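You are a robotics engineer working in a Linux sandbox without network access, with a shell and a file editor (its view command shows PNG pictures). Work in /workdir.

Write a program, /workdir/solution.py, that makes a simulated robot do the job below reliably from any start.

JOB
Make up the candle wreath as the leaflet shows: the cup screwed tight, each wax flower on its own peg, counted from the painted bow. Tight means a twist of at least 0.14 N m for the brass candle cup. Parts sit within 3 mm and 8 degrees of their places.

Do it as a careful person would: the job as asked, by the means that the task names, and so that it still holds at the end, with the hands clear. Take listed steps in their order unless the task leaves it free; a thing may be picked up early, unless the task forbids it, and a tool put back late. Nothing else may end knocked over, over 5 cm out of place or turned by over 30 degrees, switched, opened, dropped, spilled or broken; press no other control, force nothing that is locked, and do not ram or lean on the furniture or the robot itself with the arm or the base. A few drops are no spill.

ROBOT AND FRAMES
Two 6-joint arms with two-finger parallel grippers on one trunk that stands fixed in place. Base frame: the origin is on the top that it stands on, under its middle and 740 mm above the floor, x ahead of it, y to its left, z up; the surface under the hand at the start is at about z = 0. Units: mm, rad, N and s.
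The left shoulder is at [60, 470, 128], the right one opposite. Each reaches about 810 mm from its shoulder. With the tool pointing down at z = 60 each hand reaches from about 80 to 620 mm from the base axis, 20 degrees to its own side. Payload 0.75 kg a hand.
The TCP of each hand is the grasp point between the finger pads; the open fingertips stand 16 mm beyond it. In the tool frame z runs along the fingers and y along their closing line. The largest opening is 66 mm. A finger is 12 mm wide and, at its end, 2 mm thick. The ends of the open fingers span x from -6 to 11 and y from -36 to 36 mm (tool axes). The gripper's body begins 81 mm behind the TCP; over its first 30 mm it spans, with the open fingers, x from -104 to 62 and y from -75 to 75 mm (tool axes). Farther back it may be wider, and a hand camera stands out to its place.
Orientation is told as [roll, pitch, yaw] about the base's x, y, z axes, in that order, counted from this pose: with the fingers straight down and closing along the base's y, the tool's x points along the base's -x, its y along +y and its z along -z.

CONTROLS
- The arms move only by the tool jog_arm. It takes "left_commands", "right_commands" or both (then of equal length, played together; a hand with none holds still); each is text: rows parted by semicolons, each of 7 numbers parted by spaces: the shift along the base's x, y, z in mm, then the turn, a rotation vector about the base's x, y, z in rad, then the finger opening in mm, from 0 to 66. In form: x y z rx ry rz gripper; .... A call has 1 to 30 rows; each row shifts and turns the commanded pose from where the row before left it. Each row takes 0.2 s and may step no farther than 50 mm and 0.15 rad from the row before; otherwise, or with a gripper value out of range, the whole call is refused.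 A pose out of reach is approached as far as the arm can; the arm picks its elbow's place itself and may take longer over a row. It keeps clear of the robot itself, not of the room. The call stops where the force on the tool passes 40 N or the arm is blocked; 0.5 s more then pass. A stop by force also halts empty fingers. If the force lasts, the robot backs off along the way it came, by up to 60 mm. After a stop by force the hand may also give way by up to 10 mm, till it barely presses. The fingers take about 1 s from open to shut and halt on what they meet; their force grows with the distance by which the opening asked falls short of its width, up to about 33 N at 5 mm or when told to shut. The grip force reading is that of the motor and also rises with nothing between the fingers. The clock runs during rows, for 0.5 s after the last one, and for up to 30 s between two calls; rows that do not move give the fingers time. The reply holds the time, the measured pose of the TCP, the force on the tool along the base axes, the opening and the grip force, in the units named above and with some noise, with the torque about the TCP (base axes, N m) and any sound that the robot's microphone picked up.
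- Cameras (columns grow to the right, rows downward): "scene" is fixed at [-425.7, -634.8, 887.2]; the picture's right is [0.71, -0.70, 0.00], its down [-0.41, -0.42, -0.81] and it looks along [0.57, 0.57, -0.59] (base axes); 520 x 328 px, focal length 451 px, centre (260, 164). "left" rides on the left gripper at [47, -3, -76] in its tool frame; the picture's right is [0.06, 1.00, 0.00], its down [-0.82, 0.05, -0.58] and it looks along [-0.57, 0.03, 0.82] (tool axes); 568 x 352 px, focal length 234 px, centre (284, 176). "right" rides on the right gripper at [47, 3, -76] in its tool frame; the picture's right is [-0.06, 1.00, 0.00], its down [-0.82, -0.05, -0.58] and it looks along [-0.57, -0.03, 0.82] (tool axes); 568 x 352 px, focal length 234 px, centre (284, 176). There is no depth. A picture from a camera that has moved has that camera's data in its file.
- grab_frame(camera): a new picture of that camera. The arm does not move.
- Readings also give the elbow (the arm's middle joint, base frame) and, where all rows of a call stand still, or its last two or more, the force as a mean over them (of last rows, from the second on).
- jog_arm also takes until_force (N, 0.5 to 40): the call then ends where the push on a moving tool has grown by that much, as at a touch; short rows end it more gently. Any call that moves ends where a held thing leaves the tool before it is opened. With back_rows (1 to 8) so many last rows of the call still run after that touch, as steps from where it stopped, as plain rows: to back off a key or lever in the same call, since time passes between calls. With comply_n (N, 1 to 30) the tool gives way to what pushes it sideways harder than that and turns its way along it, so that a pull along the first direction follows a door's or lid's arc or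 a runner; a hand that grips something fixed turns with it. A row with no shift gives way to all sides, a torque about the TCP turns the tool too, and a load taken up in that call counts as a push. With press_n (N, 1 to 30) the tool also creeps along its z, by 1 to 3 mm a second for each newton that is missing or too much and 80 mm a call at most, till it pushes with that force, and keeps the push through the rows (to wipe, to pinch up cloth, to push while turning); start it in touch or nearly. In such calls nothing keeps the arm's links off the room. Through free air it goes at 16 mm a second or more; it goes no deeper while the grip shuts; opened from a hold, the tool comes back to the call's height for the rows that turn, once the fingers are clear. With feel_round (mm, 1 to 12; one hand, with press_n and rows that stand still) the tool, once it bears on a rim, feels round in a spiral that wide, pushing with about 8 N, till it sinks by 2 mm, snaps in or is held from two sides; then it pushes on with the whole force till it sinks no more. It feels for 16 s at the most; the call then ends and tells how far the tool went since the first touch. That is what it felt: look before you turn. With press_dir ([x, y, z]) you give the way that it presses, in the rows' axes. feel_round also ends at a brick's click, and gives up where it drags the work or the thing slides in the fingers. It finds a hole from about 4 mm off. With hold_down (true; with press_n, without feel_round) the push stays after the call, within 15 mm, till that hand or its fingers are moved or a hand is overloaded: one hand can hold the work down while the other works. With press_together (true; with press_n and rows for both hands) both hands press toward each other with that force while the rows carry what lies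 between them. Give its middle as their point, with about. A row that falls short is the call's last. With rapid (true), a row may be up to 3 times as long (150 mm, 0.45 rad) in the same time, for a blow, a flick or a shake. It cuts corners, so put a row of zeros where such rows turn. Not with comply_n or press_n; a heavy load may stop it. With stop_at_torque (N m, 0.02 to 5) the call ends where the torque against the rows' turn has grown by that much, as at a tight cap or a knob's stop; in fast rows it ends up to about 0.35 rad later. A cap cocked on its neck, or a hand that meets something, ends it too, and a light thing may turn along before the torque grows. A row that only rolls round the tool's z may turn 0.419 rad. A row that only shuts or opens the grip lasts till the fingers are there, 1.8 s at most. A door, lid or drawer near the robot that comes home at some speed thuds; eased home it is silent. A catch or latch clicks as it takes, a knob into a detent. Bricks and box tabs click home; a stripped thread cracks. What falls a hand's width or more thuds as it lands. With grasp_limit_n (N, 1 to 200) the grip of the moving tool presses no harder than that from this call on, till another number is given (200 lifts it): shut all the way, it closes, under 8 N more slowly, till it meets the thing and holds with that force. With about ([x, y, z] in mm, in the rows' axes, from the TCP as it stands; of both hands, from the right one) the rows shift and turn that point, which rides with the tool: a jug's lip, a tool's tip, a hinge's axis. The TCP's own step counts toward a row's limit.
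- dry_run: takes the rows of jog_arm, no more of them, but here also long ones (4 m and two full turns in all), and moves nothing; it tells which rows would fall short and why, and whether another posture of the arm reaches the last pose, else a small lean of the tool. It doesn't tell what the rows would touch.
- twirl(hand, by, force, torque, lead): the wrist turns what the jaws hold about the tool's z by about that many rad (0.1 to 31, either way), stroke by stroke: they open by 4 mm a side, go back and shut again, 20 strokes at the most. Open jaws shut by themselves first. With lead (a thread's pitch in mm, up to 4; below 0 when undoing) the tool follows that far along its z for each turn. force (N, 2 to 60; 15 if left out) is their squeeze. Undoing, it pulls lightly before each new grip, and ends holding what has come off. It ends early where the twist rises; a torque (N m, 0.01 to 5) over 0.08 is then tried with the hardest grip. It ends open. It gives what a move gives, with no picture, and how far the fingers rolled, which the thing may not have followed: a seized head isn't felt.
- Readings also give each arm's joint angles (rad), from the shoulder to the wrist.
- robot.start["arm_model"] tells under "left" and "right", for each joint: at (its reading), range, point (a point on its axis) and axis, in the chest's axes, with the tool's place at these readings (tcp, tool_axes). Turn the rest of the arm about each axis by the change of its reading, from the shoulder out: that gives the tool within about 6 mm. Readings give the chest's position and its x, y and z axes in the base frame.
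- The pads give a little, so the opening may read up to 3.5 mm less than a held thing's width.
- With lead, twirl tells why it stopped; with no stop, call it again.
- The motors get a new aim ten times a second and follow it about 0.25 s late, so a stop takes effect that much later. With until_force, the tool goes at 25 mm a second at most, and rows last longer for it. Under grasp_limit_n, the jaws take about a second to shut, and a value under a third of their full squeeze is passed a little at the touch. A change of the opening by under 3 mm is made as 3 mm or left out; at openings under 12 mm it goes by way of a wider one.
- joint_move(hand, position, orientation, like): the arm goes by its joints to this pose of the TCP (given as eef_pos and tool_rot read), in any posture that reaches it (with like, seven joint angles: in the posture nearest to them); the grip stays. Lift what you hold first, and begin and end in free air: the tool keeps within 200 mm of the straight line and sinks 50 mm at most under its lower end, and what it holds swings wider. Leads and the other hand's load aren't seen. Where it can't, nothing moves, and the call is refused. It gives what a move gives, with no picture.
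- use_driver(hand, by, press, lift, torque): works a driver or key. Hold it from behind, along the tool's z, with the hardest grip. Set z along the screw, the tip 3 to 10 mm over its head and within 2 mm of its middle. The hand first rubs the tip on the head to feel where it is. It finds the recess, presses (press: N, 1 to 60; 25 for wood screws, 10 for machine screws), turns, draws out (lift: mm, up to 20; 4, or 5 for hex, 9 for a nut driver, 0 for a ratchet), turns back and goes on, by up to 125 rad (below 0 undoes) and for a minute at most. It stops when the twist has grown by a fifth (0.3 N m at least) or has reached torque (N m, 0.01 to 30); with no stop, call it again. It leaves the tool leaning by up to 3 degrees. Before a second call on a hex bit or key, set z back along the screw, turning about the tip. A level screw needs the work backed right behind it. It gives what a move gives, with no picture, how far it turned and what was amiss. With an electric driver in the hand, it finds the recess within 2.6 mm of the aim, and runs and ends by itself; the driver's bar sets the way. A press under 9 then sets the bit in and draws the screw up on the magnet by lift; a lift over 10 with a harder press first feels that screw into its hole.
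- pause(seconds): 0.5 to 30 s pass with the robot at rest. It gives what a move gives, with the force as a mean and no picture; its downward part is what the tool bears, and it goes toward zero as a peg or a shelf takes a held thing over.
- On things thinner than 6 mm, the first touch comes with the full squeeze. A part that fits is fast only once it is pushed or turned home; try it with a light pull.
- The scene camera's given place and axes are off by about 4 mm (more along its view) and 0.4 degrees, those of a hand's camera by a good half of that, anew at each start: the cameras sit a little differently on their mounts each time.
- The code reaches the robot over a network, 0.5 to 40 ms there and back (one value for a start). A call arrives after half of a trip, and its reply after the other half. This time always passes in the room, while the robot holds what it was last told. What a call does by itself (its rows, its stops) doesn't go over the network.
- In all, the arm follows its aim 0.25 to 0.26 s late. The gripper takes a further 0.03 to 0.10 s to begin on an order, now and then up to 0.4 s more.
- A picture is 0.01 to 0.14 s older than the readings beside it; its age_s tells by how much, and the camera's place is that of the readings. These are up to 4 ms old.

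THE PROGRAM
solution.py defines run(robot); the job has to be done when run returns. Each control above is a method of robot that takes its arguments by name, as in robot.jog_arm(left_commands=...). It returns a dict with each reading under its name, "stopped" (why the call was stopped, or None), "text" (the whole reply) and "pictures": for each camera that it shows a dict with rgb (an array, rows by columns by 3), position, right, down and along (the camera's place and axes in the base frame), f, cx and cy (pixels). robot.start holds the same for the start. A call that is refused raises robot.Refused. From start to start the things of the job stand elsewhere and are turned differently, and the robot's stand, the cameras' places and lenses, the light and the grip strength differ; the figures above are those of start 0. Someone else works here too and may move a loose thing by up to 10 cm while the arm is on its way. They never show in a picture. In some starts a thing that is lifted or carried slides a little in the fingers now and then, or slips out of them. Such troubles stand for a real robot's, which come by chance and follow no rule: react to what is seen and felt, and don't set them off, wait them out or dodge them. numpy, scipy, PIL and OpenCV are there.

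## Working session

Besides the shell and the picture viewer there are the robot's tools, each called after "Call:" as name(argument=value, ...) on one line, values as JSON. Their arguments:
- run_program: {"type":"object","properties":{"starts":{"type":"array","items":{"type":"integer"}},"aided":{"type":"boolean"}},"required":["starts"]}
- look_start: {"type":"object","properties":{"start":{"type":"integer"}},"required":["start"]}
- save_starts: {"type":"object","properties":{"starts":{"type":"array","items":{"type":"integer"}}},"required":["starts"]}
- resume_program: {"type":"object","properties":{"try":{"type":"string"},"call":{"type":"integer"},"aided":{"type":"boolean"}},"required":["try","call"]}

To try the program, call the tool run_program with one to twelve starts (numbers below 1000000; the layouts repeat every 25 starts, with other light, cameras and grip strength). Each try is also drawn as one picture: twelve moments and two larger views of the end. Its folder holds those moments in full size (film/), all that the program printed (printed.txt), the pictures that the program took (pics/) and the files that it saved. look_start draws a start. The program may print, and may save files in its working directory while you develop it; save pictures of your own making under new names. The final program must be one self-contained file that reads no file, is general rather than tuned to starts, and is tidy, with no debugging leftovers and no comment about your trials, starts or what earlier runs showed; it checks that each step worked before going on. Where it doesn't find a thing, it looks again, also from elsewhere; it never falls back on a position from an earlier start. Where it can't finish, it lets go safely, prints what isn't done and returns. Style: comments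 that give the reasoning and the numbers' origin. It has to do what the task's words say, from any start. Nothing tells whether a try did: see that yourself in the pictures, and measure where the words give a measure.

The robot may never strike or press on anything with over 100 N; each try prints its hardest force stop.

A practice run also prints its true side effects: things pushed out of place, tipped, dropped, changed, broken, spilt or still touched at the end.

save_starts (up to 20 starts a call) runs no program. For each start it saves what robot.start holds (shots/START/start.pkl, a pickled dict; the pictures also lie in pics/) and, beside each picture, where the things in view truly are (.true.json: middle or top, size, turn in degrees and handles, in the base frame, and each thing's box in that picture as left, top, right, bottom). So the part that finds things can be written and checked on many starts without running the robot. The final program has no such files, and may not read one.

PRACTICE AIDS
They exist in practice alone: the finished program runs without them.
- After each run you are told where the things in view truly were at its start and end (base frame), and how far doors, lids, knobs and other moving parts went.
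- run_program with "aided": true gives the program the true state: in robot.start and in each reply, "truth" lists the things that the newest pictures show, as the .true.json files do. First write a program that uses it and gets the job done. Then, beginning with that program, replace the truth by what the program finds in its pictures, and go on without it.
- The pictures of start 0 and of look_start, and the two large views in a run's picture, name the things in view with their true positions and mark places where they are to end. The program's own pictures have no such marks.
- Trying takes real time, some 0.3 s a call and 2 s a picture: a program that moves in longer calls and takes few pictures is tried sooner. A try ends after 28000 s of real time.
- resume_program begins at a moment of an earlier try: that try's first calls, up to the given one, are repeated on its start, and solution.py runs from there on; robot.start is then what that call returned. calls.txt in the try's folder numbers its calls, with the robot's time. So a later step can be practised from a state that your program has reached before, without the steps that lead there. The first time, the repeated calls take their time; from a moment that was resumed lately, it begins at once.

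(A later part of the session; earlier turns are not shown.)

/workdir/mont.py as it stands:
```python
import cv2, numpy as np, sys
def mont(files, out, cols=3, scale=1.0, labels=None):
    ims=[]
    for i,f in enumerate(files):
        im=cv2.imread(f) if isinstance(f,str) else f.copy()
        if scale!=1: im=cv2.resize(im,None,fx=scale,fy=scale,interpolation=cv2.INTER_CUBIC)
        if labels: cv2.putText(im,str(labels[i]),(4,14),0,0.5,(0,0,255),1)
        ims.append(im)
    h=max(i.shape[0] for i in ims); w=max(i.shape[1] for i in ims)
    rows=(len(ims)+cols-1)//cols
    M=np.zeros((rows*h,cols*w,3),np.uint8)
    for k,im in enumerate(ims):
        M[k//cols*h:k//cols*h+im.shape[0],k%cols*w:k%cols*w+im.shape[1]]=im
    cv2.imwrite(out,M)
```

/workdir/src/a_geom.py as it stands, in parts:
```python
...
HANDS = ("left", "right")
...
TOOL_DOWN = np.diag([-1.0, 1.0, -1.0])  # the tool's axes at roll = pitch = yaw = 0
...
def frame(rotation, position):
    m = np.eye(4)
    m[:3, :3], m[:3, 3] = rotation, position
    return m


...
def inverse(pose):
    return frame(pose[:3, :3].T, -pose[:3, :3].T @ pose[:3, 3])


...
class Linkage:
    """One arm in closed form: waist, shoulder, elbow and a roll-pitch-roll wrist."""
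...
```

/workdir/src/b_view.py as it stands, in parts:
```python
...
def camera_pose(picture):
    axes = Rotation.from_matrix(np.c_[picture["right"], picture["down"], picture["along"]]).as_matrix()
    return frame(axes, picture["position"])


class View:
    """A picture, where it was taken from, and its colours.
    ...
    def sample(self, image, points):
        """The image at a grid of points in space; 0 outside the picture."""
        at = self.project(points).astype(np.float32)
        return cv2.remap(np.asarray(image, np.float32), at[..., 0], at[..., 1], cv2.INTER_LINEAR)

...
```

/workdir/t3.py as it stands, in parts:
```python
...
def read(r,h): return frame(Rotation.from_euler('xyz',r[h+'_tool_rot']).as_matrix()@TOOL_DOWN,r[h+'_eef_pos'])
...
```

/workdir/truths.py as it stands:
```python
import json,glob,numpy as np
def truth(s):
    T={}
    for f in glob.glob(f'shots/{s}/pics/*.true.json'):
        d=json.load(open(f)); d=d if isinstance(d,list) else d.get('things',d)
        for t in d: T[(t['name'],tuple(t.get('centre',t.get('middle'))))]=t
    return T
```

```bash
cd /workdir; tail -n +13 runs/010_start7/printed.txt | cut -c1-200 | awk '/truth board/{b=$0; if(b==p) next; p=b} {print}'
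```

```text
down t 46.8 p [ 460.96 -294.65   26.76] [-3.04 -3.65  0.76 -0.12  0.08  0.21] F [1.3 1.3 4.1] M [-0.11, 0.19, -0.02] w 65.9 0.1
settle [-0.23 -0.12  0.73 -0.01  0.01 -0.  ] 5
settled t 50.4 p [ 464.23 -290.88   25.27] [ 0.23  0.12 -0.73  0.84 -0.76  0.19] F [ 8.6  3.7 -3.9] M [0.16, -0.22, -0.02] w 65.9 0.0
shut t 52.1 p [ 463.99 -291.74   25.32] [-0.01 -0.74 -0.68  0.46 -0.91  0.17] F [ 7.3  4.6 -0.2] M [0.18, -0.16, -0.02] w 45.1 22.0
    truth cup ([464.0, -291.0, 13.0], -165.0, 0, [0.0, 26.0])
up t 53.3 p [ 461.99 -291.47   99.42]  F [ 0.5  0.5 -5.7] M [0.1, -0.16, 0.04] w 45.1 22.4
    truth cup ([461.0, -291.0, 87.0], -165.0, 2, [73.0, 101.0])
off [-5. -3. -3.] settle [-0.27 -0.27 -1.68 -0.    0.02 -0.  ] 8
off [-1. -1. -1.] settle [ 0.03 -0.03 -0.46 -0.    0.02 -0.01] 6
    truth cup ([307.0, 8.0, 46.0], 30.0, 2, [33.0, 60.0])
    truth board ([308.0, 8.0, 15.0], -88.0, 0, [0.0, 29.0])
down 3 t 80.0 p [302.44   4.05  58.22] [-0.14 -0.06  3.48  0.   -0.77  0.33] F [-3.7 -6.1 -1. ] M [-0.05, 0.08, -0.01] w 45.1 21.9
    truth cup ([307.0, 8.0, 47.0], 30.0, 2, [33.0, 60.0])
down 6 t 80.7 p [303.94   6.6   57.81] [ 1.36  2.49  6.06  0.64 -1.16  0.43] F [ 0.3 -0.1  1.7] M [-0.11, 0.12, -0.02] w 45.1 21.5
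    truth cup ([309.0, 10.0, 46.0], 30.0, 3, [32.0, 60.0])
down 9 t 81.5 p [303.06   4.61  49.08] [ 0.48  0.5   0.33 -0.37 -0.56  0.41] F [-1.9 -3.3  1.5] M [0.13, -0.03, 0.0] w 45.1 21.7
    truth cup ([308.0, 8.0, 37.0], 30.0, 0, [24.0, 50.0])
down 10 t 82.3 p [303.06   4.61  49.08] [ 0.48  0.5   1.33 -0.37 -0.56  0.41] F [1.4 2.3 5.5] M [-0.11, -0.02, 0.0] w 45.1 21.5
    truth cup ([308.0, 8.0, 37.0], 30.0, 0, [24.0, 50.0])
down 11 t 83.1 p [302.96   4.62  49.08] [ 0.38  0.5   2.33 -0.37 -0.56  0.41] F [-1.9 -3.5  5.2] M [0.24, -0.09, 0.01] w 45.1 22.4
    truth cup ([308.0, 8.0, 37.0], 30.0, 0, [24.0, 50.0])
   rolled 1.746 of 1.75 q6 -0.9270587972974801
stroke 0 0 t 85.9 p [302.69   5.87  48.46] [  0.11   1.76  -9.28   0.07  -1.21 -98.83] F [1.  1.4 4.4] M [0.01, -0.04, 0.05] w 44.8 21.4
    truth cup ([306.0, 1.0, 37.0], -72.0, 0, [24.0, 50.0])
    truth board ([306.0, 1.0, 15.0], -90.0, 0, [0.0, 29.0])
   rolled 1.752 of 1.75 q6 0.8249124504231625
stroke 0 1 t 87.6 p [309.39   0.82  47.89] [  6.81  -3.29  -9.86  -1.48   1.82 158.76] F [ 0.2 -4.9  5.9] M [0.45, 0.06, 0.07] w 44.8 21.6
    truth cup ([305.0, -1.0, 37.0], -173.0, 0, [24.0, 50.0])
    truth board ([305.0, -1.0, 15.0], -91.0, 0, [0.0, 29.0])
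   rolled 1.753 of 1.75 q6 2.578179944221976
stroke 0 2 t 89.4 p [306.05  -3.56  46.72] [  3.47  -7.67 -11.03  -3.18   1.06  59.27] F [ -6.4 -16.6   4.7] M [0.17, 0.04, 0.09] w 44.8 22.1
    truth cup ([306.0, 1.0, 36.0], 87.0, 0, [23.0, 49.0])
    truth board ([306.0, 1.0, 15.0], -91.0, 0, [0.0, 29.0])
   rolled -5.217 of -5.25 q6 -2.6241417773068783
settle [-0.14 -0.1  -1.19 -0.   -0.    0.01] 6
regrip t 99.6 p [305.73   2.32  48.34] [ 3.16 -1.79  0.34 -0.13  0.34 -0.74] F [ 1.1 -0.7  7. ] M [-0.31, 0.13, -0.04] w 44.8 21.9
   rolled 1.758 of 1.75 q6 -0.910789748349441
stroke 1 0 t 101.7 p [305.34   0.48  47.76] [   2.77   -3.63   -0.24   -1.68   -2.44 -100.06] F [ -6.9 -15.6   0.3] M [0.14, 0.03, 0.07] w 44.8 21.8
    truth cup ([304.0, 3.0, 36.0], -9.0, 0, [23.0, 49.0])
    truth board ([304.0, 3.0, 15.0], -91.0, 0, [0.0, 29.0])
   rolled 1.761 of 1.75 q6 0.8503259104526314
stroke 1 1 t 103.5 p [301.85   4.78  47.76] [ -0.73   0.66  -0.24  -2.19   6.07 158.72] F [ -5.6 -12.2  -0.2] M [0.49, -0.03, 0.06] w 44.8 22.3
    truth cup ([304.0, 5.0, 37.0], -107.0, 2, [23.0, 51.0])
    truth board ([305.0, 4.0, 16.0], -91.0, 2, [-2.0, 34.0])
   rolled 1.748 of 1.75 q6 2.598415096995877
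stroke 1 2 t 105.4 p [303.84   3.03  46.39] [ 1.26 -1.08 -1.61 -6.34  2.89 59.14] F [ -5.7 -11.6  -0.1] M [0.17, 0.02, 0.12] w 44.8 22.1
    truth cup ([305.0, 1.0, 36.0], 153.0, 0, [23.0, 49.0])
    truth board ([305.0, 1.0, 15.0], -93.0, 0, [0.0, 29.0])
   rolled -5.226 of -5.25 q6 -2.617232668724707
settle [ 0.07  0.4  -0.32  0.01  0.03 -0.03] 3
regrip t 113.8 p [306.59   3.04  48.43] [ 4.01 -1.07  0.43 -0.35 -1.86  1.22] F [-0.4 -1.5 -0.6] M [0.1, -0.02, -0.01] w 44.8 21.9
   rolled 1.751 of 1.75 q6 -0.9309442118705842
stroke 2 0 t 116.3 p [304.27   0.85  49.01] [  1.69  -3.26   1.01  -0.27  -4.21 -97.63] F [ -6.1 -14.8   0.3] M [0.1, -0.08, 0.14] w 44.8 21.3
    truth cup ([303.0, 4.0, 35.0], 58.0, 0, [22.0, 48.0])
    truth board ([303.0, 4.0, 15.0], -93.0, 0, [0.0, 29.0])
   rolled 1.767 of 1.75 q6 0.8360620012404114
stroke 2 1 t 118.1 p [297.72   6.72  51.16] [ -4.86   2.6    3.16  -4.71   6.24 160.88] F [-5.3 -9.7 -3.1] M [0.52, 0.25, 0.03] w 44.8 21.5
    truth cup ([303.0, 7.0, 37.0], -42.0, 3, [23.0, 52.0])
    truth board ([304.0, 6.0, 17.0], -92.0, 2, [-4.0, 38.0])
   rolled 1.738 of 1.75 q6 2.573801565475949
stroke 2 2 t 119.8 p [302.61   3.61  50.58] [ 0.03 -0.5   2.58 -7.52  2.11 61.31] F [ -6.4 -13.3  -3. ] M [0.11, 0.08, 0.11] w 44.8 21.8
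    truth cup ([304.0, -2.0, 36.0], -142.0, 1, [22.0, 50.0])
    truth board ([304.0, -1.0, 16.0], -94.0, 1, [-2.0, 34.0])
   rolled -5.231 of -5.25 q6 -2.6438656456808385
settle [-0.31  0.02  1.48 -0.    0.01 -0.02] 6
regrip t 130.2 p [307.21   1.88  46.01] [ 4.63 -2.23 -1.99  0.24 -0.77  0.48] F [3.5 4.7 6.4] M [-0.23, 0.27, -0.03] w 44.4 21.9
   rolled 1.752 of 1.75 q6 -0.9327777803629357
stroke 3 0 t 132.9 p [306.95  -2.47  45.49] [  4.37  -6.58  -2.51  -0.47  -2.13 -98.95] F [ -6.9 -16.6   4.4] M [0.08, 0.11, 0.05] w 44.4 21.1
    truth cup ([305.0, 2.0, 34.0], 120.0, 0, [21.0, 47.0])
    truth board ([305.0, 2.0, 15.0], -95.0, 0, [0.0, 29.0])
   rolled 1.767 of 1.75 q6 0.8343777379538192
stroke 3 1 t 134.7 p [299.73   3.75  45.07] [ -2.85  -0.37  -2.93  -2.76   4.12 159.97] F [ -5.5 -12.3  -0.4] M [0.56, 0.06, 0.05] w 44.0 21.1
    truth cup ([306.0, 5.0, 34.0], 21.0, 0, [21.0, 48.0])
    truth board ([306.0, 5.0, 15.0], -94.0, 0, [0.0, 30.0])
   rolled 1.753 of 1.75 q6 2.5870876379125693
stroke 3 2 t 136.6 p [303.8    1.67  43.76] [ 1.22 -2.44 -4.24 -5.2   1.27 59.94] F [ 0.5 -1.   0.6] M [-0.16, 0.31, 0.01] w 43.7 20.3
    truth cup ([305.0, -6.0, 34.0], -78.0, 0, [21.0, 47.0])
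    truth board ([306.0, -6.0, 15.0], -100.0, 0, [0.0, 30.0])
   rolled -5.238 of -5.25 q6 -2.641165283415609
settle [-1.91  0.21 -0.55 -0.03 -0.02  0.01] 8
regrip t 148.4 p [301.7    4.26  48.52] [-0.88  0.15  0.52  1.55  1.68 -0.58] F [ 8.4 11.   0.3] M [-0.43, -0.06, -0.04] w 44.4 21.9
   rolled 1.779 of 1.75 q6 -0.905842239794997
stroke 4 0 t 150.8 p [291.52   7.2   53.78] [-11.06   3.09   5.78  -0.94  -0.58 -99.43] F [ -5.3 -11.7  -6.1] M [0.2, -0.12, 0.05] w 44.0 20.9
    truth cup ([289.0, 12.0, 40.0], -86.0, 3, [26.0, 54.0])
    truth board ([289.0, 11.0, 20.0], -137.0, 3, [-1.0, 42.0])
   rolled 1.769 of 1.75 q6 0.8630835085619666
stroke 4 1 t 152.8 p [289.99   6.96  53.79] [-12.59   2.85   5.79  -1.48   4.79 158.9 ] F [ -4.8 -12.3  -6.6] M [0.05, -0.07, 0.03] w 44.0 20.7
    truth cup ([295.0, 8.0, 40.0], 174.0, 3, [25.0, 54.0])
    truth board ([295.0, 7.0, 20.0], 123.0, 3, [-3.0, 43.0])
   rolled 1.756 of 1.75 q6 2.619561248180667
stroke 4 2 t 154.6 p [290.68   7.61  53.57] [-11.9    3.5    5.57  -5.82   1.9   59.48] F [ -4.5 -13.7  -7.3] M [0.25, -0.09, 0.04] w 44.0 21.3
    truth cup ([292.0, 1.0, 40.0], 74.0, 5, [25.0, 56.0])
    truth board ([293.0, -1.0, 21.0], 23.0, 4, [-3.0, 44.0])
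   rolled -5.226 of -5.25 q6 -2.599704018937025
settle [-5.27  2.08 -1.81  0.    0.01  0.01] 8
regrip t 166.7 p [307.64   2.08  49.97] [ 5.06 -2.03  1.97  0.11  0.02 -0.75] F [ 1.8 -2.6 22.9] M [-0.16, -0.06, -0.05] w 4.8 22.1
   # 156 jog_arm 167.7 stopped in row 3 (right hand): the torque grew by the amount asked; the commanded pose is now the measured one ['stopped in row 3 (right hand): the torque grew by the amount ask
   rolled 0.182 of 1.75 q6 -2.488945343242252
stroke 5 0 t 167.7 p [308.68   2.98  50.21] [  6.1   -1.14   2.21   0.77  -0.03 -11.28] F [-3.9 -5.4 -0.5] M [0.21, -0.15, -0.03] w 4.1 21.6
    truth cup ([321.0, -14.0, 34.0], 137.0, 0, [21.0, 47.0])
    truth board ([321.0, -14.0, 15.0], 23.0, 0, [0.0, 29.0])
   rolled -0.004 of 0.012 q6 -2.493085951695444
nudge t 169.4 p [308.68   2.98  50.31] [  6.1   -1.13   2.31   0.78  -0.02 -11.16] F [-2.2 -3.8 -2.3] M [0.26, -0.04, 0.0] w 4.1 22.0
    truth cup ([321.0, -14.0, 34.0], 137.0, 0, [21.0, 47.0])
   rolled 0.009 of 0.012 q6 -2.481730042964239
nudge t 171.1 p [308.68   2.97  50.31] [  6.1   -1.14   2.31   0.75  -0.04 -11.67] F [-2.4 -4.7 -2.1] M [0.27, -0.03, 0.08] w 4.1 22.7
    truth cup ([321.0, -14.0, 34.0], 137.0, 0, [21.0, 47.0])
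   rolled 0.012 of 0.012 q6 -2.470091755360004
nudge t 172.8 p [308.46   2.67  50.32] [  5.88  -1.44   2.32   0.45  -0.07 -12.36] F [ -5.7 -10.2  -4.4] M [0.26, -0.02, 0.06] w 4.1 21.7
    truth cup ([321.0, -14.0, 34.0], 137.0, 0, [21.0, 47.0])
    truth board ([321.0, -14.0, 15.0], 24.0, 0, [0.0, 29.0])
   rolled 0.008 of 0.012 q6 -2.4599007192371154
nudge t 174.5 p [308.56   2.88  50.34] [  5.98  -1.24   2.34   0.49   0.02 -12.98] F [1.  0.5 0.1] M [-0.21, 0.15, 0.07] w 4.1 22.0
    truth cup ([321.0, -14.0, 34.0], 136.0, 0, [21.0, 47.0])
   rolled 0.012 of 0.012 q6 -2.4466885421124824
nudge t 176.2 p [308.78   2.96  50.3 ] [  6.2   -1.15   2.3    0.64  -0.1  -13.67] F [3.1 7.1 3.4] M [-0.35, 0.22, 0.05] w 4.1 21.8
    truth cup ([321.0, -14.0, 34.0], 136.0, 0, [21.0, 47.0])
   rolled 0.007 of 0.012 q6 -2.4387629133048643
nudge t 178.0 p [308.88   2.96  50.3 ] [  6.3   -1.15   2.3    0.61  -0.11 -14.18] F [-1.7 -5.8 -2.9] M [0.28, 0.03, 0.11] w 4.1 22.1
    truth cup ([320.0, -14.0, 34.0], 135.0, 0, [21.0, 47.0])
   rolled 0.018 of 0.012 q6 -2.4184771892166643
nudge t 179.7 p [309.18   3.16  50.3 ] [  6.6   -0.95   2.3    0.65  -0.08 -15.26] F [3.5 6.6 1. ] M [-0.29, 0.24, 0.04] w 4.1 21.8
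    truth cup ([320.0, -14.0, 34.0], 134.0, 0, [21.0, 47.0])
    truth board ([321.0, -14.0, 15.0], 23.0, 0, [0.0, 29.0])
   rolled 0.008 of 0.012 q6 -2.4107007249472803
nudge t 181.4 p [309.38   3.14  50.49] [  6.8   -0.97   2.49   0.6   -0.18 -15.77] F [-1.8 -5.5 -2.6] M [0.24, 0.0, 0.12] w 4.1 22.0
    truth cup ([320.0, -14.0, 34.0], 134.0, 0, [21.0, 47.0])
    truth board ([320.0, -14.0, 15.0], 23.0, 0, [0.0, 29.0])
   rolled 0.006 of 0.012 q6 -2.402147136067308
nudge t 183.1 p [309.48   3.05  50.49] [  6.9   -1.06   2.49   0.63  -0.16 -16.17] F [-1.7 -6.4 -2. ] M [0.23, 0.02, 0.08] w 4.1 21.8
    truth cup ([320.0, -15.0, 34.0], 134.0, 0, [21.0, 47.0])
    truth board ([320.0, -15.0, 15.0], 23.0, 0, [0.0, 29.0])
   rolled 0.019 of 0.012 q6 -2.382717988098137
nudge t 184.8 p [309.77   2.93  50.49] [  7.19  -1.18   2.49   0.52  -0.22 -17.25] F [-1.1 -3.4 -2.4] M [0.17, 0.05, 0.12] w 4.1 22.0
    truth cup ([320.0, -15.0, 34.0], 132.0, 0, [21.0, 47.0])
pressed t 187.0 p [309.93   3.31  50.09] [  7.35  -0.8    2.09   1.21  -0.45 -18.18] F [-0.7  0.6 12. ] M [-0.45, 0.32, -0.1] w 4.1 21.8
   rolled 0.003 of 0.02 q6 -2.3629325098470217
nudge t 188.7 p [310.04   3.4   50.17] [  7.46  -0.71   2.17   1.3   -0.54 -18.46] F [-2.  -3.8  8.1] M [-0.23, 0.1, 0.04] w 4.1 21.5
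    truth cup ([320.0, -15.0, 34.0], 131.0, 0, [21.0, 47.0])
   rolled 0.018 of 0.02 q6 -2.3424118268075294
nudge t 190.4 p [310.34   3.5   50.16] [  7.76  -0.61   2.16   1.33  -0.53 -19.71] F [-1.  -4.4  7.7] M [-0.19, 0.13, 0.0] w 4.1 21.9
    truth cup ([320.0, -15.0, 34.0], 130.0, 0, [21.0, 47.0])
   rolled 0.012 of 0.02 q6 -2.3268395643252426
nudge t 192.1 p [310.74   3.49  50.26] [  8.16  -0.62   2.26   1.34  -0.54 -20.51] F [ 0.6 -1.2  7.4] M [-0.32, 0.24, 0.01] w 4.1 22.3
    truth cup ([320.0, -15.0, 34.0], 129.0, 0, [21.0, 47.0])
   rolled 0.021 of 0.02 q6 -2.3048136306836815
nudge t 193.8 p [311.15   3.58  50.23] [  8.57  -0.53   2.23   1.47  -0.62 -21.82] F [-0.4 -1.6  8.5] M [-0.33, 0.23, 0.06] w 4.1 22.0
    truth cup ([320.0, -15.0, 34.0], 128.0, 0, [21.0, 47.0])
   rolled 0.021 of 0.02 q6 -2.2820930062349554
nudge t 195.5 p [311.75   3.88  50.44] [  9.18  -0.23   2.44   1.58  -0.52 -23.17] F [1.9 1.  8.1] M [-0.38, 0.27, -0.03] w 4.1 21.9
    truth cup ([320.0, -15.0, 34.0], 126.0, 0, [21.0, 47.0])
   rolled 0.015 of 0.02 q6 -2.2661362871795587
nudge t 197.2 p [312.06   4.07  50.42] [  9.48  -0.04   2.42   1.56  -0.61 -23.97] F [-3.  -8.7  4.2] M [0.18, 0.08, 0.07] w 4.1 22.3
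    truth cup ([320.0, -15.0, 34.0], 126.0, 0, [21.0, 47.0])
relaxed t 198.0 p [310.47   2.01  50.53] [  7.89  -2.1    2.53   0.71  -0.42 -24.09] F [-1.1 -4.  -1.4] M [0.08, -0.03, 0.1] w 4.1 22.4
    truth cup ([319.0, -17.0, 34.0], 126.0, 0, [21.0, 47.0])
    truth board ([319.0, -17.0, 15.0], 23.0, 0, [0.0, 29.0])
down t 215.7 p [508.43 381.05  18.94] [-1.57 -0.95  0.94  0.22 -0.02 -0.17] F [1.5 0.8 3.5] M [-0.03, 0.22, 0.02] w 65.9 0.1
settle [ 0.05 -0.14  1.39 -0.01  0.01  0.01] 5
settled t 219.4 p [509.95 382.14  16.61] [-0.05  0.14 -1.39  0.53 -0.42 -0.43] F [-2.7  1.3 -2.3] M [0.11, -0.07, -0.02] w 65.9 0.1
shut t 220.9 p [510.09 380.76  17.05] [ 0.09 -1.24 -0.95  0.15 -0.35 -0.25] F [-1.   0.5  0.6] M [0.04, -0.03, -0.03] w 55.9 21.9
    truth ring ([510.0, 382.0, 6.0], 122.0, 0, [0.0, 13.0])
up t 222.1 p [511.76 380.91  92.5 ]  F [ 0.2 -0.7 -4.6] M [-0.02, -0.19, -0.03] w 55.9 22.1
    truth ring ([511.0, 382.0, 82.0], 122.0, 1, [76.0, 88.0])
off [-3.  5. -3.] settle [ 0.37 -0.24 -0.84  0.   -0.   -0.  ] 4
off [ 1. -1.  0.] settle [-0.37  0.08 -0.42  0.01  0.01 -0.  ] 5
    truth ring ([320.0, -17.0, 57.0], 71.0, 0, [51.0, 63.0])
down 4 t 237.8 p [317.16 -13.48  69.48] [ 0.45 -0.49  4.44 -0.76 -0.69 -0.01] F [ 5.1 -8.8  1.7] M [0.21, 0.15, 0.0] w 55.9 22.0
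    truth ring ([320.0, -17.0, 57.0], 71.0, 1, [51.0, 64.0])
down 8 t 238.6 p [317.24 -13.47  67.59] [ 0.54 -0.48  6.54 -0.81 -0.72 -0.03] F [-3.9  5.7  0.1] M [0.08, -0.06, -0.01] w 55.9 22.0
    truth ring ([320.0, -18.0, 55.0], 71.0, 1, [49.0, 62.0])
open t 239.6 p [317.33 -13.78  67.49] [ 0.63 -0.79 -1.55 -0.91 -0.77 -0.03] F [0.3 0.  1.2] M [0.19, 0.02, -0.06] w 65.9 0.0
    truth ring ([321.0, -18.0, 53.0], 72.0, 0, [47.0, 59.0])
    truth cup ([319.0, -17.0, 34.0], 125.0, 0, [21.0, 47.0])
   # 258 jog_arm 241.5 None ['left hand out of reach, approached as far as the arm can: row 2 (row 2: the arm is stretched; short by 5.0 mm and 0.0 rad)']
down t 247.3 p [462.82  52.23  59.81] [ -1.18   1.23 -10.19   0.46   0.34  -0.12] F [ 10.3 -10.4   1.8] M [0.16, 0.13, -0.02] w 65.9 0.0
settle [-0.12 -0.09  0.01  0.01  0.02  0.  ] 3
settled t 249.5 p [464.12  51.09  69.99] [ 0.12  0.09 -0.01 -0.56 -0.88 -0.05] F [ 13.9 -13.6   1.5] M [0.15, 0.17, -0.02] w 65.9 0.0
shut t 251.2 p [464.12  50.99  70.28] [ 0.12 -0.01  0.28 -0.56 -0.88 -0.05] F [ 3.  -1.2 -0.4] M [-0.1, -0.21, -0.01] w 36.6 21.9
    truth candle ([464.0, 51.0, 39.0], -28.0, 0, [0.0, 78.0])
   # 271 jog_arm 252.2 None ['left hand out of reach, approached as far as the arm can: row 2 (row 2: the arm is stretched; short by 17.0 mm and 0.0 rad)']
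up t 252.2 p [462.71  51.8  111.36]  F [-2.8  1.8 -1.7] M [-0.07, -0.23, 0.07] w 36.6 21.8
    truth candle ([463.0, 52.0, 81.0], -28.0, 0, [42.0, 120.0])
   # 274 jog_arm 255.4 None ['left hand out of reach, approached as far as the arm can: row 8 (row 8: the arm is stretched; short by 12.0 mm and 0.017 rad)']
off [ 0.  1. -3.] settle [ 0.28 -0.01  0.25  0.   -0.   -0.01] 6
off [0. 0. 0.] settle [ 0.    0.    0.    0.   -0.   -0.01] 0
    truth candle ([319.0, -17.0, 96.0], -9.0, 1, [56.0, 135.0])
down 4 t 268.5 p [318.35 -14.3  126.17] [-0.48  1.32  2.49  0.4   0.18  0.38] F [-5.6 11.  -3.6] M [-0.1, 0.03, -0.02] w 36.6 21.7
    truth candle ([319.0, -15.0, 94.0], -9.0, 1, [55.0, 134.0])
down 8 t 269.3 p [319.39 -15.46 120.35] [0.56 0.16 0.66 0.61 0.16 0.36] F [-6.9 11.9 -3.7] M [-0.01, -0.11, -0.02] w 36.6 21.9
    truth candle ([320.0, -16.0, 88.0], -9.0, 1, [49.0, 128.0])
down 12 t 270.1 p [319.77 -15.94 116.75] [ 0.95 -0.31  1.07  0.51  0.1   0.32] F [ 2.6 -4.   1.8] M [0.24, 0.1, -0.01] w 36.6 22.0
    truth candle ([320.0, -16.0, 85.0], -9.0, 1, [45.0, 124.0])
down 16 t 270.9 p [319.16 -15.91 115.21] [ 0.34 -0.29  3.53  0.66  0.31  0.32] F [ 1.2 -2.7  3.1] M [0.21, -0.03, 0.0] w 36.6 21.6
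    truth candle ([319.0, -16.0, 83.0], -9.0, 2, [44.0, 123.0])
down 20 t 271.7 p [318.5  -15.9  106.47] [-0.33 -0.27 -1.21  1.56  0.92  0.29] F [-6.1 10.4 -2.2] M [-0.29, -0.29, 0.02] w 36.6 21.9
    truth candle ([319.0, -16.0, 74.0], -9.0, 1, [35.0, 114.0])
down 24 t 272.4 p [318.48 -15.99 106.36] [-0.34 -0.37  2.67  1.78  0.98  0.31] F [-6.9  9.2  3.7] M [-0.13, -0.1, -0.02] w 36.6 22.0
    truth candle ([319.0, -16.0, 74.0], -9.0, 1, [35.0, 114.0])
down 28 t 273.3 p [318.38 -16.09 106.07] [-0.45 -0.47  6.38  1.81  0.93  0.25] F [ 1.8 -2.5 15. ] M [0.18, -0.04, -0.01] w 36.6 22.3
    truth candle ([319.0, -16.0, 74.0], -9.0, 1, [35.0, 113.0])
open t 274.5 p [318.03 -15.15  94.34] [ -0.79   0.47 -33.35   2.92   1.52   0.25] F [-0.2  0.   2.3] M [0.07, -0.05, 0.01] w 65.9 0.0
    truth candle ([318.0, -16.0, 74.0], -9.0, 0, [35.0, 113.0])
    truth cup ([319.0, -17.0, 34.0], 126.0, 0, [21.0, 47.0])
```

```bash
cd /workdir; python3 -c "
import pickle,cv2,numpy as np
from mont import mont
L=pickle.load(open('runs/006_start7/log.pkl','rb'))
g=lambda im:(255*(im/255.)**.55).astype(np.uint8)
I=[38,40,42,45]
mont([g(L[i]['pic']['rgb'][...,::-1]) for i in I],'v/m.png',2,1.6,[str(i)+L[i]['tag'] for i in I])
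"; ls runs/010_start7/film
```

```text
00_0s.png
01_17s.png
02_37s.png
03_59s.png
04_81s.png
05_100s.png
06_125s.png
07_148s.png
08_187s.png
09_210s.png
10_241s.png
11_276s.png
```

View /workdir/v/m.png

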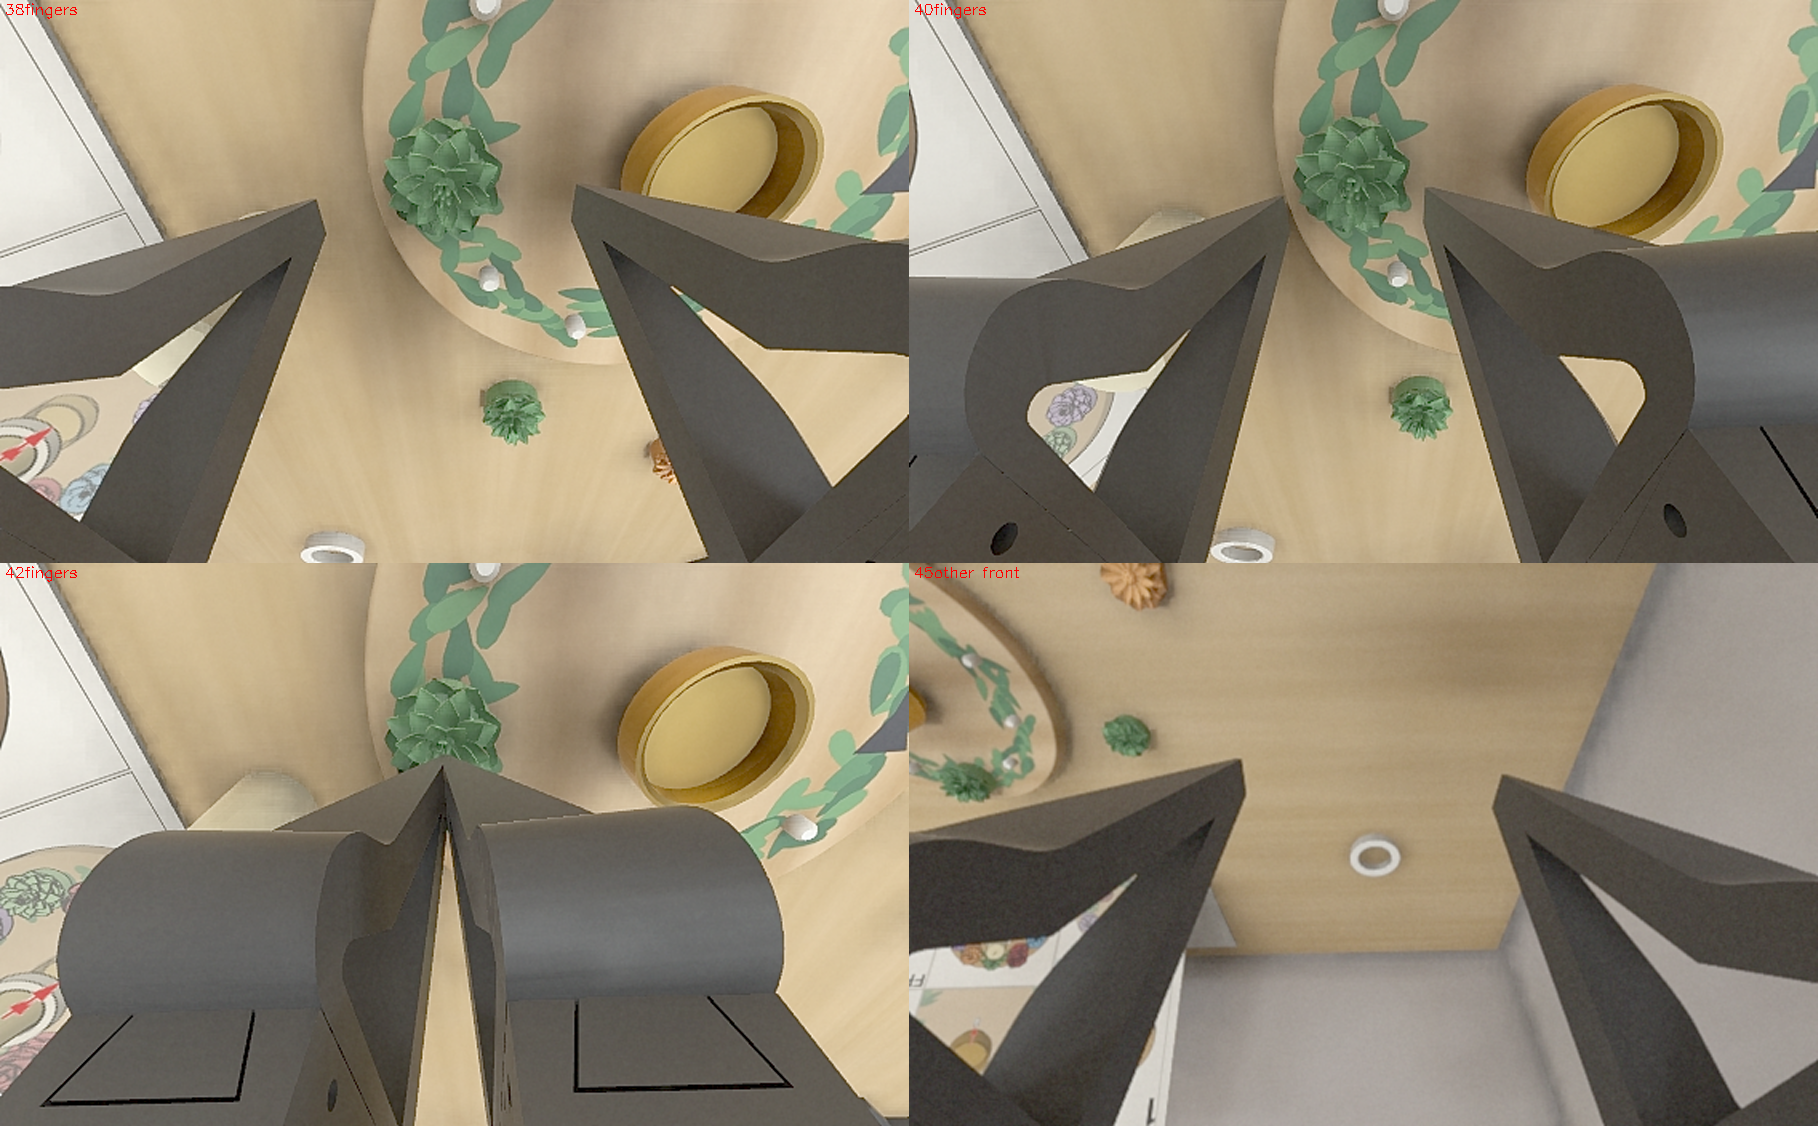

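```bash
cd /workdir; python3 - <<'E'
import pickle,numpy as np
exec(open('src/a_geom.py').read()+open('src/b_view.py').read())
np.set_printoptions(precision=3,suppress=True,linewidth=170)
for s in (0,1,2,3,7,12):
    st=pickle.load(open(f'shots/{s}/start.pkl','rb'))
    for h in HANDS:
        rot=Rotation.from_euler('xyz',st[h+'_tool_rot']).as_matrix()@TOOL_DOWN
        p=st['pictures'][h]; M=inverse(frame(rot,st[h+'_eef_pos']))@camera_pose(p)
        print(s,h,M[:3,3],M[:3,2],M[:3,0],p['f'],p['cx'],p['cy'],p['rgb'].shape, st[h+'_eef_pos'])
    p=st['pictures']['scene']; print('   scene',p['position'],p['f'],p['rgb'].shape)
L=Linkage(st,'left'); print(L.low,L.high,L.shoulder)
print(st.keys())
E
```

```text
0 left [ 46.047  -2.709 -75.184] [-0.575  0.035  0.817] [ 0.06   0.998 -0.001] 233.9 284.0 176.0 (352, 568, 3) [414.2, 302.9, 216.2]
0 right [ 46.025   2.357 -76.339] [-0.575 -0.033  0.817] [-0.059  0.998 -0.001] 233.9 284.0 176.0 (352, 568, 3) [349.4, -48.9, 214.2]
   scene [-425.7 -634.8  887.2] 450.6 (328, 520, 3)
1 left [ 46.355  -3.527 -75.152] [-0.576  0.037  0.816] [ 0.061  0.998 -0.002] 233.9 284.0 176.0 (352, 568, 3) [286.8, 31.5, 263.7]
1 right [ 47.078   1.923 -76.302] [-0.577 -0.033  0.816] [-0.059  0.998 -0.001] 233.9 284.0 176.0 (352, 568, 3) [281.0, -214.7, 305.1]
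   scene [ -19.9  247.3 1065. ] 405.9 (328, 520, 3)
2 left [ 48.097  -2.819 -75.057] [-0.574  0.033  0.818] [0.06  0.998 0.001] 233.9 284.0 176.0 (352, 568, 3) [290.4, 301.0, 296.5]
2 right [ 47.461   3.992 -76.235] [-0.573 -0.035  0.819] [-0.06   0.998  0.   ] 233.9 284.0 176.0 (352, 568, 3) [395.4, -469.3, 203.5]
   scene [  66.8  356.2 1175.6] 416.8 (328, 520, 3)
3 left [ 47.025  -1.86  -75.407] [-0.575  0.032  0.818] [0.059 0.998 0.002] 233.9 284.0 176.0 (352, 568, 3) [339.6, 243.4, 257.5]
3 right [ 46.002   3.265 -76.298] [-0.574 -0.037  0.818] [-0.061  0.998  0.003] 233.9 284.0 176.0 (352, 568, 3) [342.0, -83.8, 213.9]
   scene [  40.3  165.1 1031.3] 360.4 (328, 520, 3)
7 left [ 47.833  -3.283 -75.179] [-0.573  0.033  0.819] [0.06  0.998 0.001] 233.9 284.0 176.0 (352, 568, 3) [334.3, 109.8, 214.0]
7 right [ 48.255   3.454 -76.555] [-0.573 -0.034  0.819] [-0.058  0.998  0.001] 233.9 284.0 176.0 (352, 568, 3) [400.4, -254.0, 215.2]
   scene [-100.3   85.7 1454.4] 450.6 (328, 520, 3)
12 left [ 46.111  -2.672 -75.424] [-0.575  0.034  0.817] [ 0.059  0.998 -0.   ] 233.9 284.0 176.0 (352, 568, 3) [282.6, 56.7, 263.0]
12 right [ 46.567   1.857 -76.27 ] [-0.576 -0.034  0.817] [-0.061  0.998 -0.001] 233.9 284.0 176.0 (352, 568, 3) [412.8, -319.1, 244.9]
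   scene [  44.8  -36.2 1068.9] 450.6 (328, 520, 3)
[-3.054 -1.62  -1.731 -3.054 -1.833 -3.054] [3.054 1.417 1.34  3.054 2.199 3.054] [ 60.  469.9 128.1]
dict_keys(['stopped', 'text', 't', 'left_eef_pos', 'left_tool_rot', 'left_force', 'left_wrist_torque', 'left_width', 'left_grasp_force', 'left_joint angles', 'left_elbow', 'right_eef_pos', 'right_tool_rot', 'right_force', 'right_wrist_torque', 'right_width', 'right_grasp_force', 'right_joint angles', 'right_elbow', 'chest position', 'chest axes', 'pictures', 'arm_model'])
```

```bash
cd /workdir; cat > t6.py <<'E'
import pickle,numpy as np
exec(open('src/a_geom.py').read()+open('src/b_view.py').read())
from truths import truth
for s in range(25):
    st=pickle.load(open(f'shots/{s}/start.pkl','rb')); p=st['pictures']['scene']; v=View(p,camera_pose(p))
    wood=(abs(v.red)<.12)&(abs(v.yellow)<.16)&(v.light>-.8)
    xs=np.arange(-300,1100,4.); ys=np.arange(-700,1100,4.); X,Y=np.meshgrid(xs,ys,indexing='ij'); W=v.sample(wood,np.dstack([X,Y,0*X]))>.5
    ym=ys[np.flatnonzero(W.sum(0)>12)]; xm=xs[np.flatnonzero(W.sum(1)>25)]
    T=truth(s); P=np.array([c for (n,c) in T if n.startswith(('wreath','pillar','china','brass'))]); up=[c[:2] for n,c in T if 'tall' in n]
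    print(s,'table x',xm.min(),xm.max(),'y max',ym.max(),'parts x',P[:,0].min(),P[:,0].max(),'y',P[:,1].min(),P[:,1].max(),up[:1])
E
python3 t6.py
```

```text
0 table x -132.0 824.0 y max 692.0 parts x 174.0 532.0 y -272.0 518.0 []
1 table x -176.0 668.0 y max 620.0 parts x 34.0 422.0 y -358.0 435.0 [(365.0, -537.0)]
2 table x -68.0 780.0 y max 840.0 parts x 154.0 508.0 y -139.0 654.0 [(465.0, -393.0)]
3 table x -64.0 820.0 y max 728.0 parts x 124.0 566.0 y -234.0 516.0 [(465.0, -437.0)]
4 table x -172.0 680.0 y max 636.0 parts x 95.0 425.0 y -267.0 421.0 [(365.0, -537.0)]
5 table x -64.0 788.0 y max 628.0 parts x 66.0 566.0 y -334.0 352.0 [(465.0, -537.0)]
6 table x -128.0 740.0 y max 580.0 parts x 40.0 444.0 y -397.0 344.0 [(415.0, -587.0)]
7 table x -112.0 752.0 y max 580.0 parts x 77.0 510.0 y -291.0 382.0 [(415.0, -587.0)]
8 table x -136.0 708.0 y max 672.0 parts x 68.0 461.0 y -256.0 488.0 [(415.0, -487.0)]
9 table x -80.0 796.0 y max 632.0 parts x 151.0 527.0 y -237.0 468.0 []
10 table x -68.0 784.0 y max 632.0 parts x 132.0 589.0 y -269.0 479.0 []
11 table x -60.0 800.0 y max 632.0 parts x 115.0 548.0 y -262.0 347.0 [(465.0, -537.0)]
12 table x -88.0 728.0 y max 572.0 parts x 123.0 456.0 y -370.0 378.0 [(415.0, -587.0)]
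13 table x -112.0 772.0 y max 580.0 parts x 136.0 472.0 y -335.0 364.0 [(415.0, -587.0)]
14 table x -60.0 792.0 y max 736.0 parts x 180.0 571.0 y -162.0 536.0 [(465.0, -437.0)]
15 table x -56.0 796.0 y max 576.0 parts x 105.0 567.0 y -336.0 394.0 []
16 table x -132.0 748.0 y max 580.0 parts x 9.0 467.0 y -281.0 375.0 [(415.0, -587.0)]
17 table x -112.0 740.0 y max 572.0 parts x 56.0 573.0 y -355.0 352.0 [(415.0, -587.0)]
18 table x -124.0 720.0 y max 572.0 parts x 105.0 474.0 y -406.0 318.0 [(415.0, -587.0)]
19 table x -116.0 736.0 y max 576.0 parts x 103.0 472.0 y -409.0 326.0 [(415.0, -587.0)]
20 table x -72.0 808.0 y max 628.0 parts x 133.0 593.0 y -285.0 376.0 []
21 table x -160.0 716.0 y max 576.0 parts x 49.0 458.0 y -337.0 347.0 [(365.0, -587.0)]
22 table x -124.0 732.0 y max 644.0 parts x 114.0 453.0 y -237.0 339.0 [(415.0, -537.0)]
23 table x -72.0 788.0 y max 624.0 parts x 136.0 446.0 y -312.0 379.0 [(465.0, -537.0)]
24 table x -172.0 696.0 y max 640.0 parts x 4.0 476.0 y -311.0 376.0 [(365.0, -537.0)]
```

```bash
cd /workdir; python3 -c "
import pickle,cv2
from mont import mont
L=pickle.load(open('runs/010_start7/log.pkl','rb'))
I=[i for i,l in enumerate(L) if l['tag'].startswith(('ring','candle'))]
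print([(i,L[i]['tag']) for i in I])
seen=set(); J=[]
for i in I:
    if L[i]['tag'] not in seen and 'held' not in L[i]['tag']: seen.add(L[i]['tag']); J.append(i)
mont([L[i]['pic']['rgb'][...,::-1] for i in J],'v/m.png',3,1.0,[str(i)+L[i]['tag'] for i in J])
"
```

```text
[(53, 'ring over'), (54, 'ring round'), (55, 'ring shut'), (56, 'ring held'), (57, 'ring hover'), (58, 'ring hover'), (59, 'ring hover'), (60, 'ring on'), (61, 'ring on'), (62, 'ring left'), (63, 'candle over'), (64, 'candle round'), (65, 'candle shut'), (66, 'candle held'), (67, 'candle hover'), (68, 'candle hover'), (69, 'candle hover'), (70, 'candle on'), (71, 'candle on'), (72, 'candle on'), (73, 'candle on'), (74, 'candle on'), (75, 'candle on'), (76, 'candle on'), (77, 'candle left')]
```

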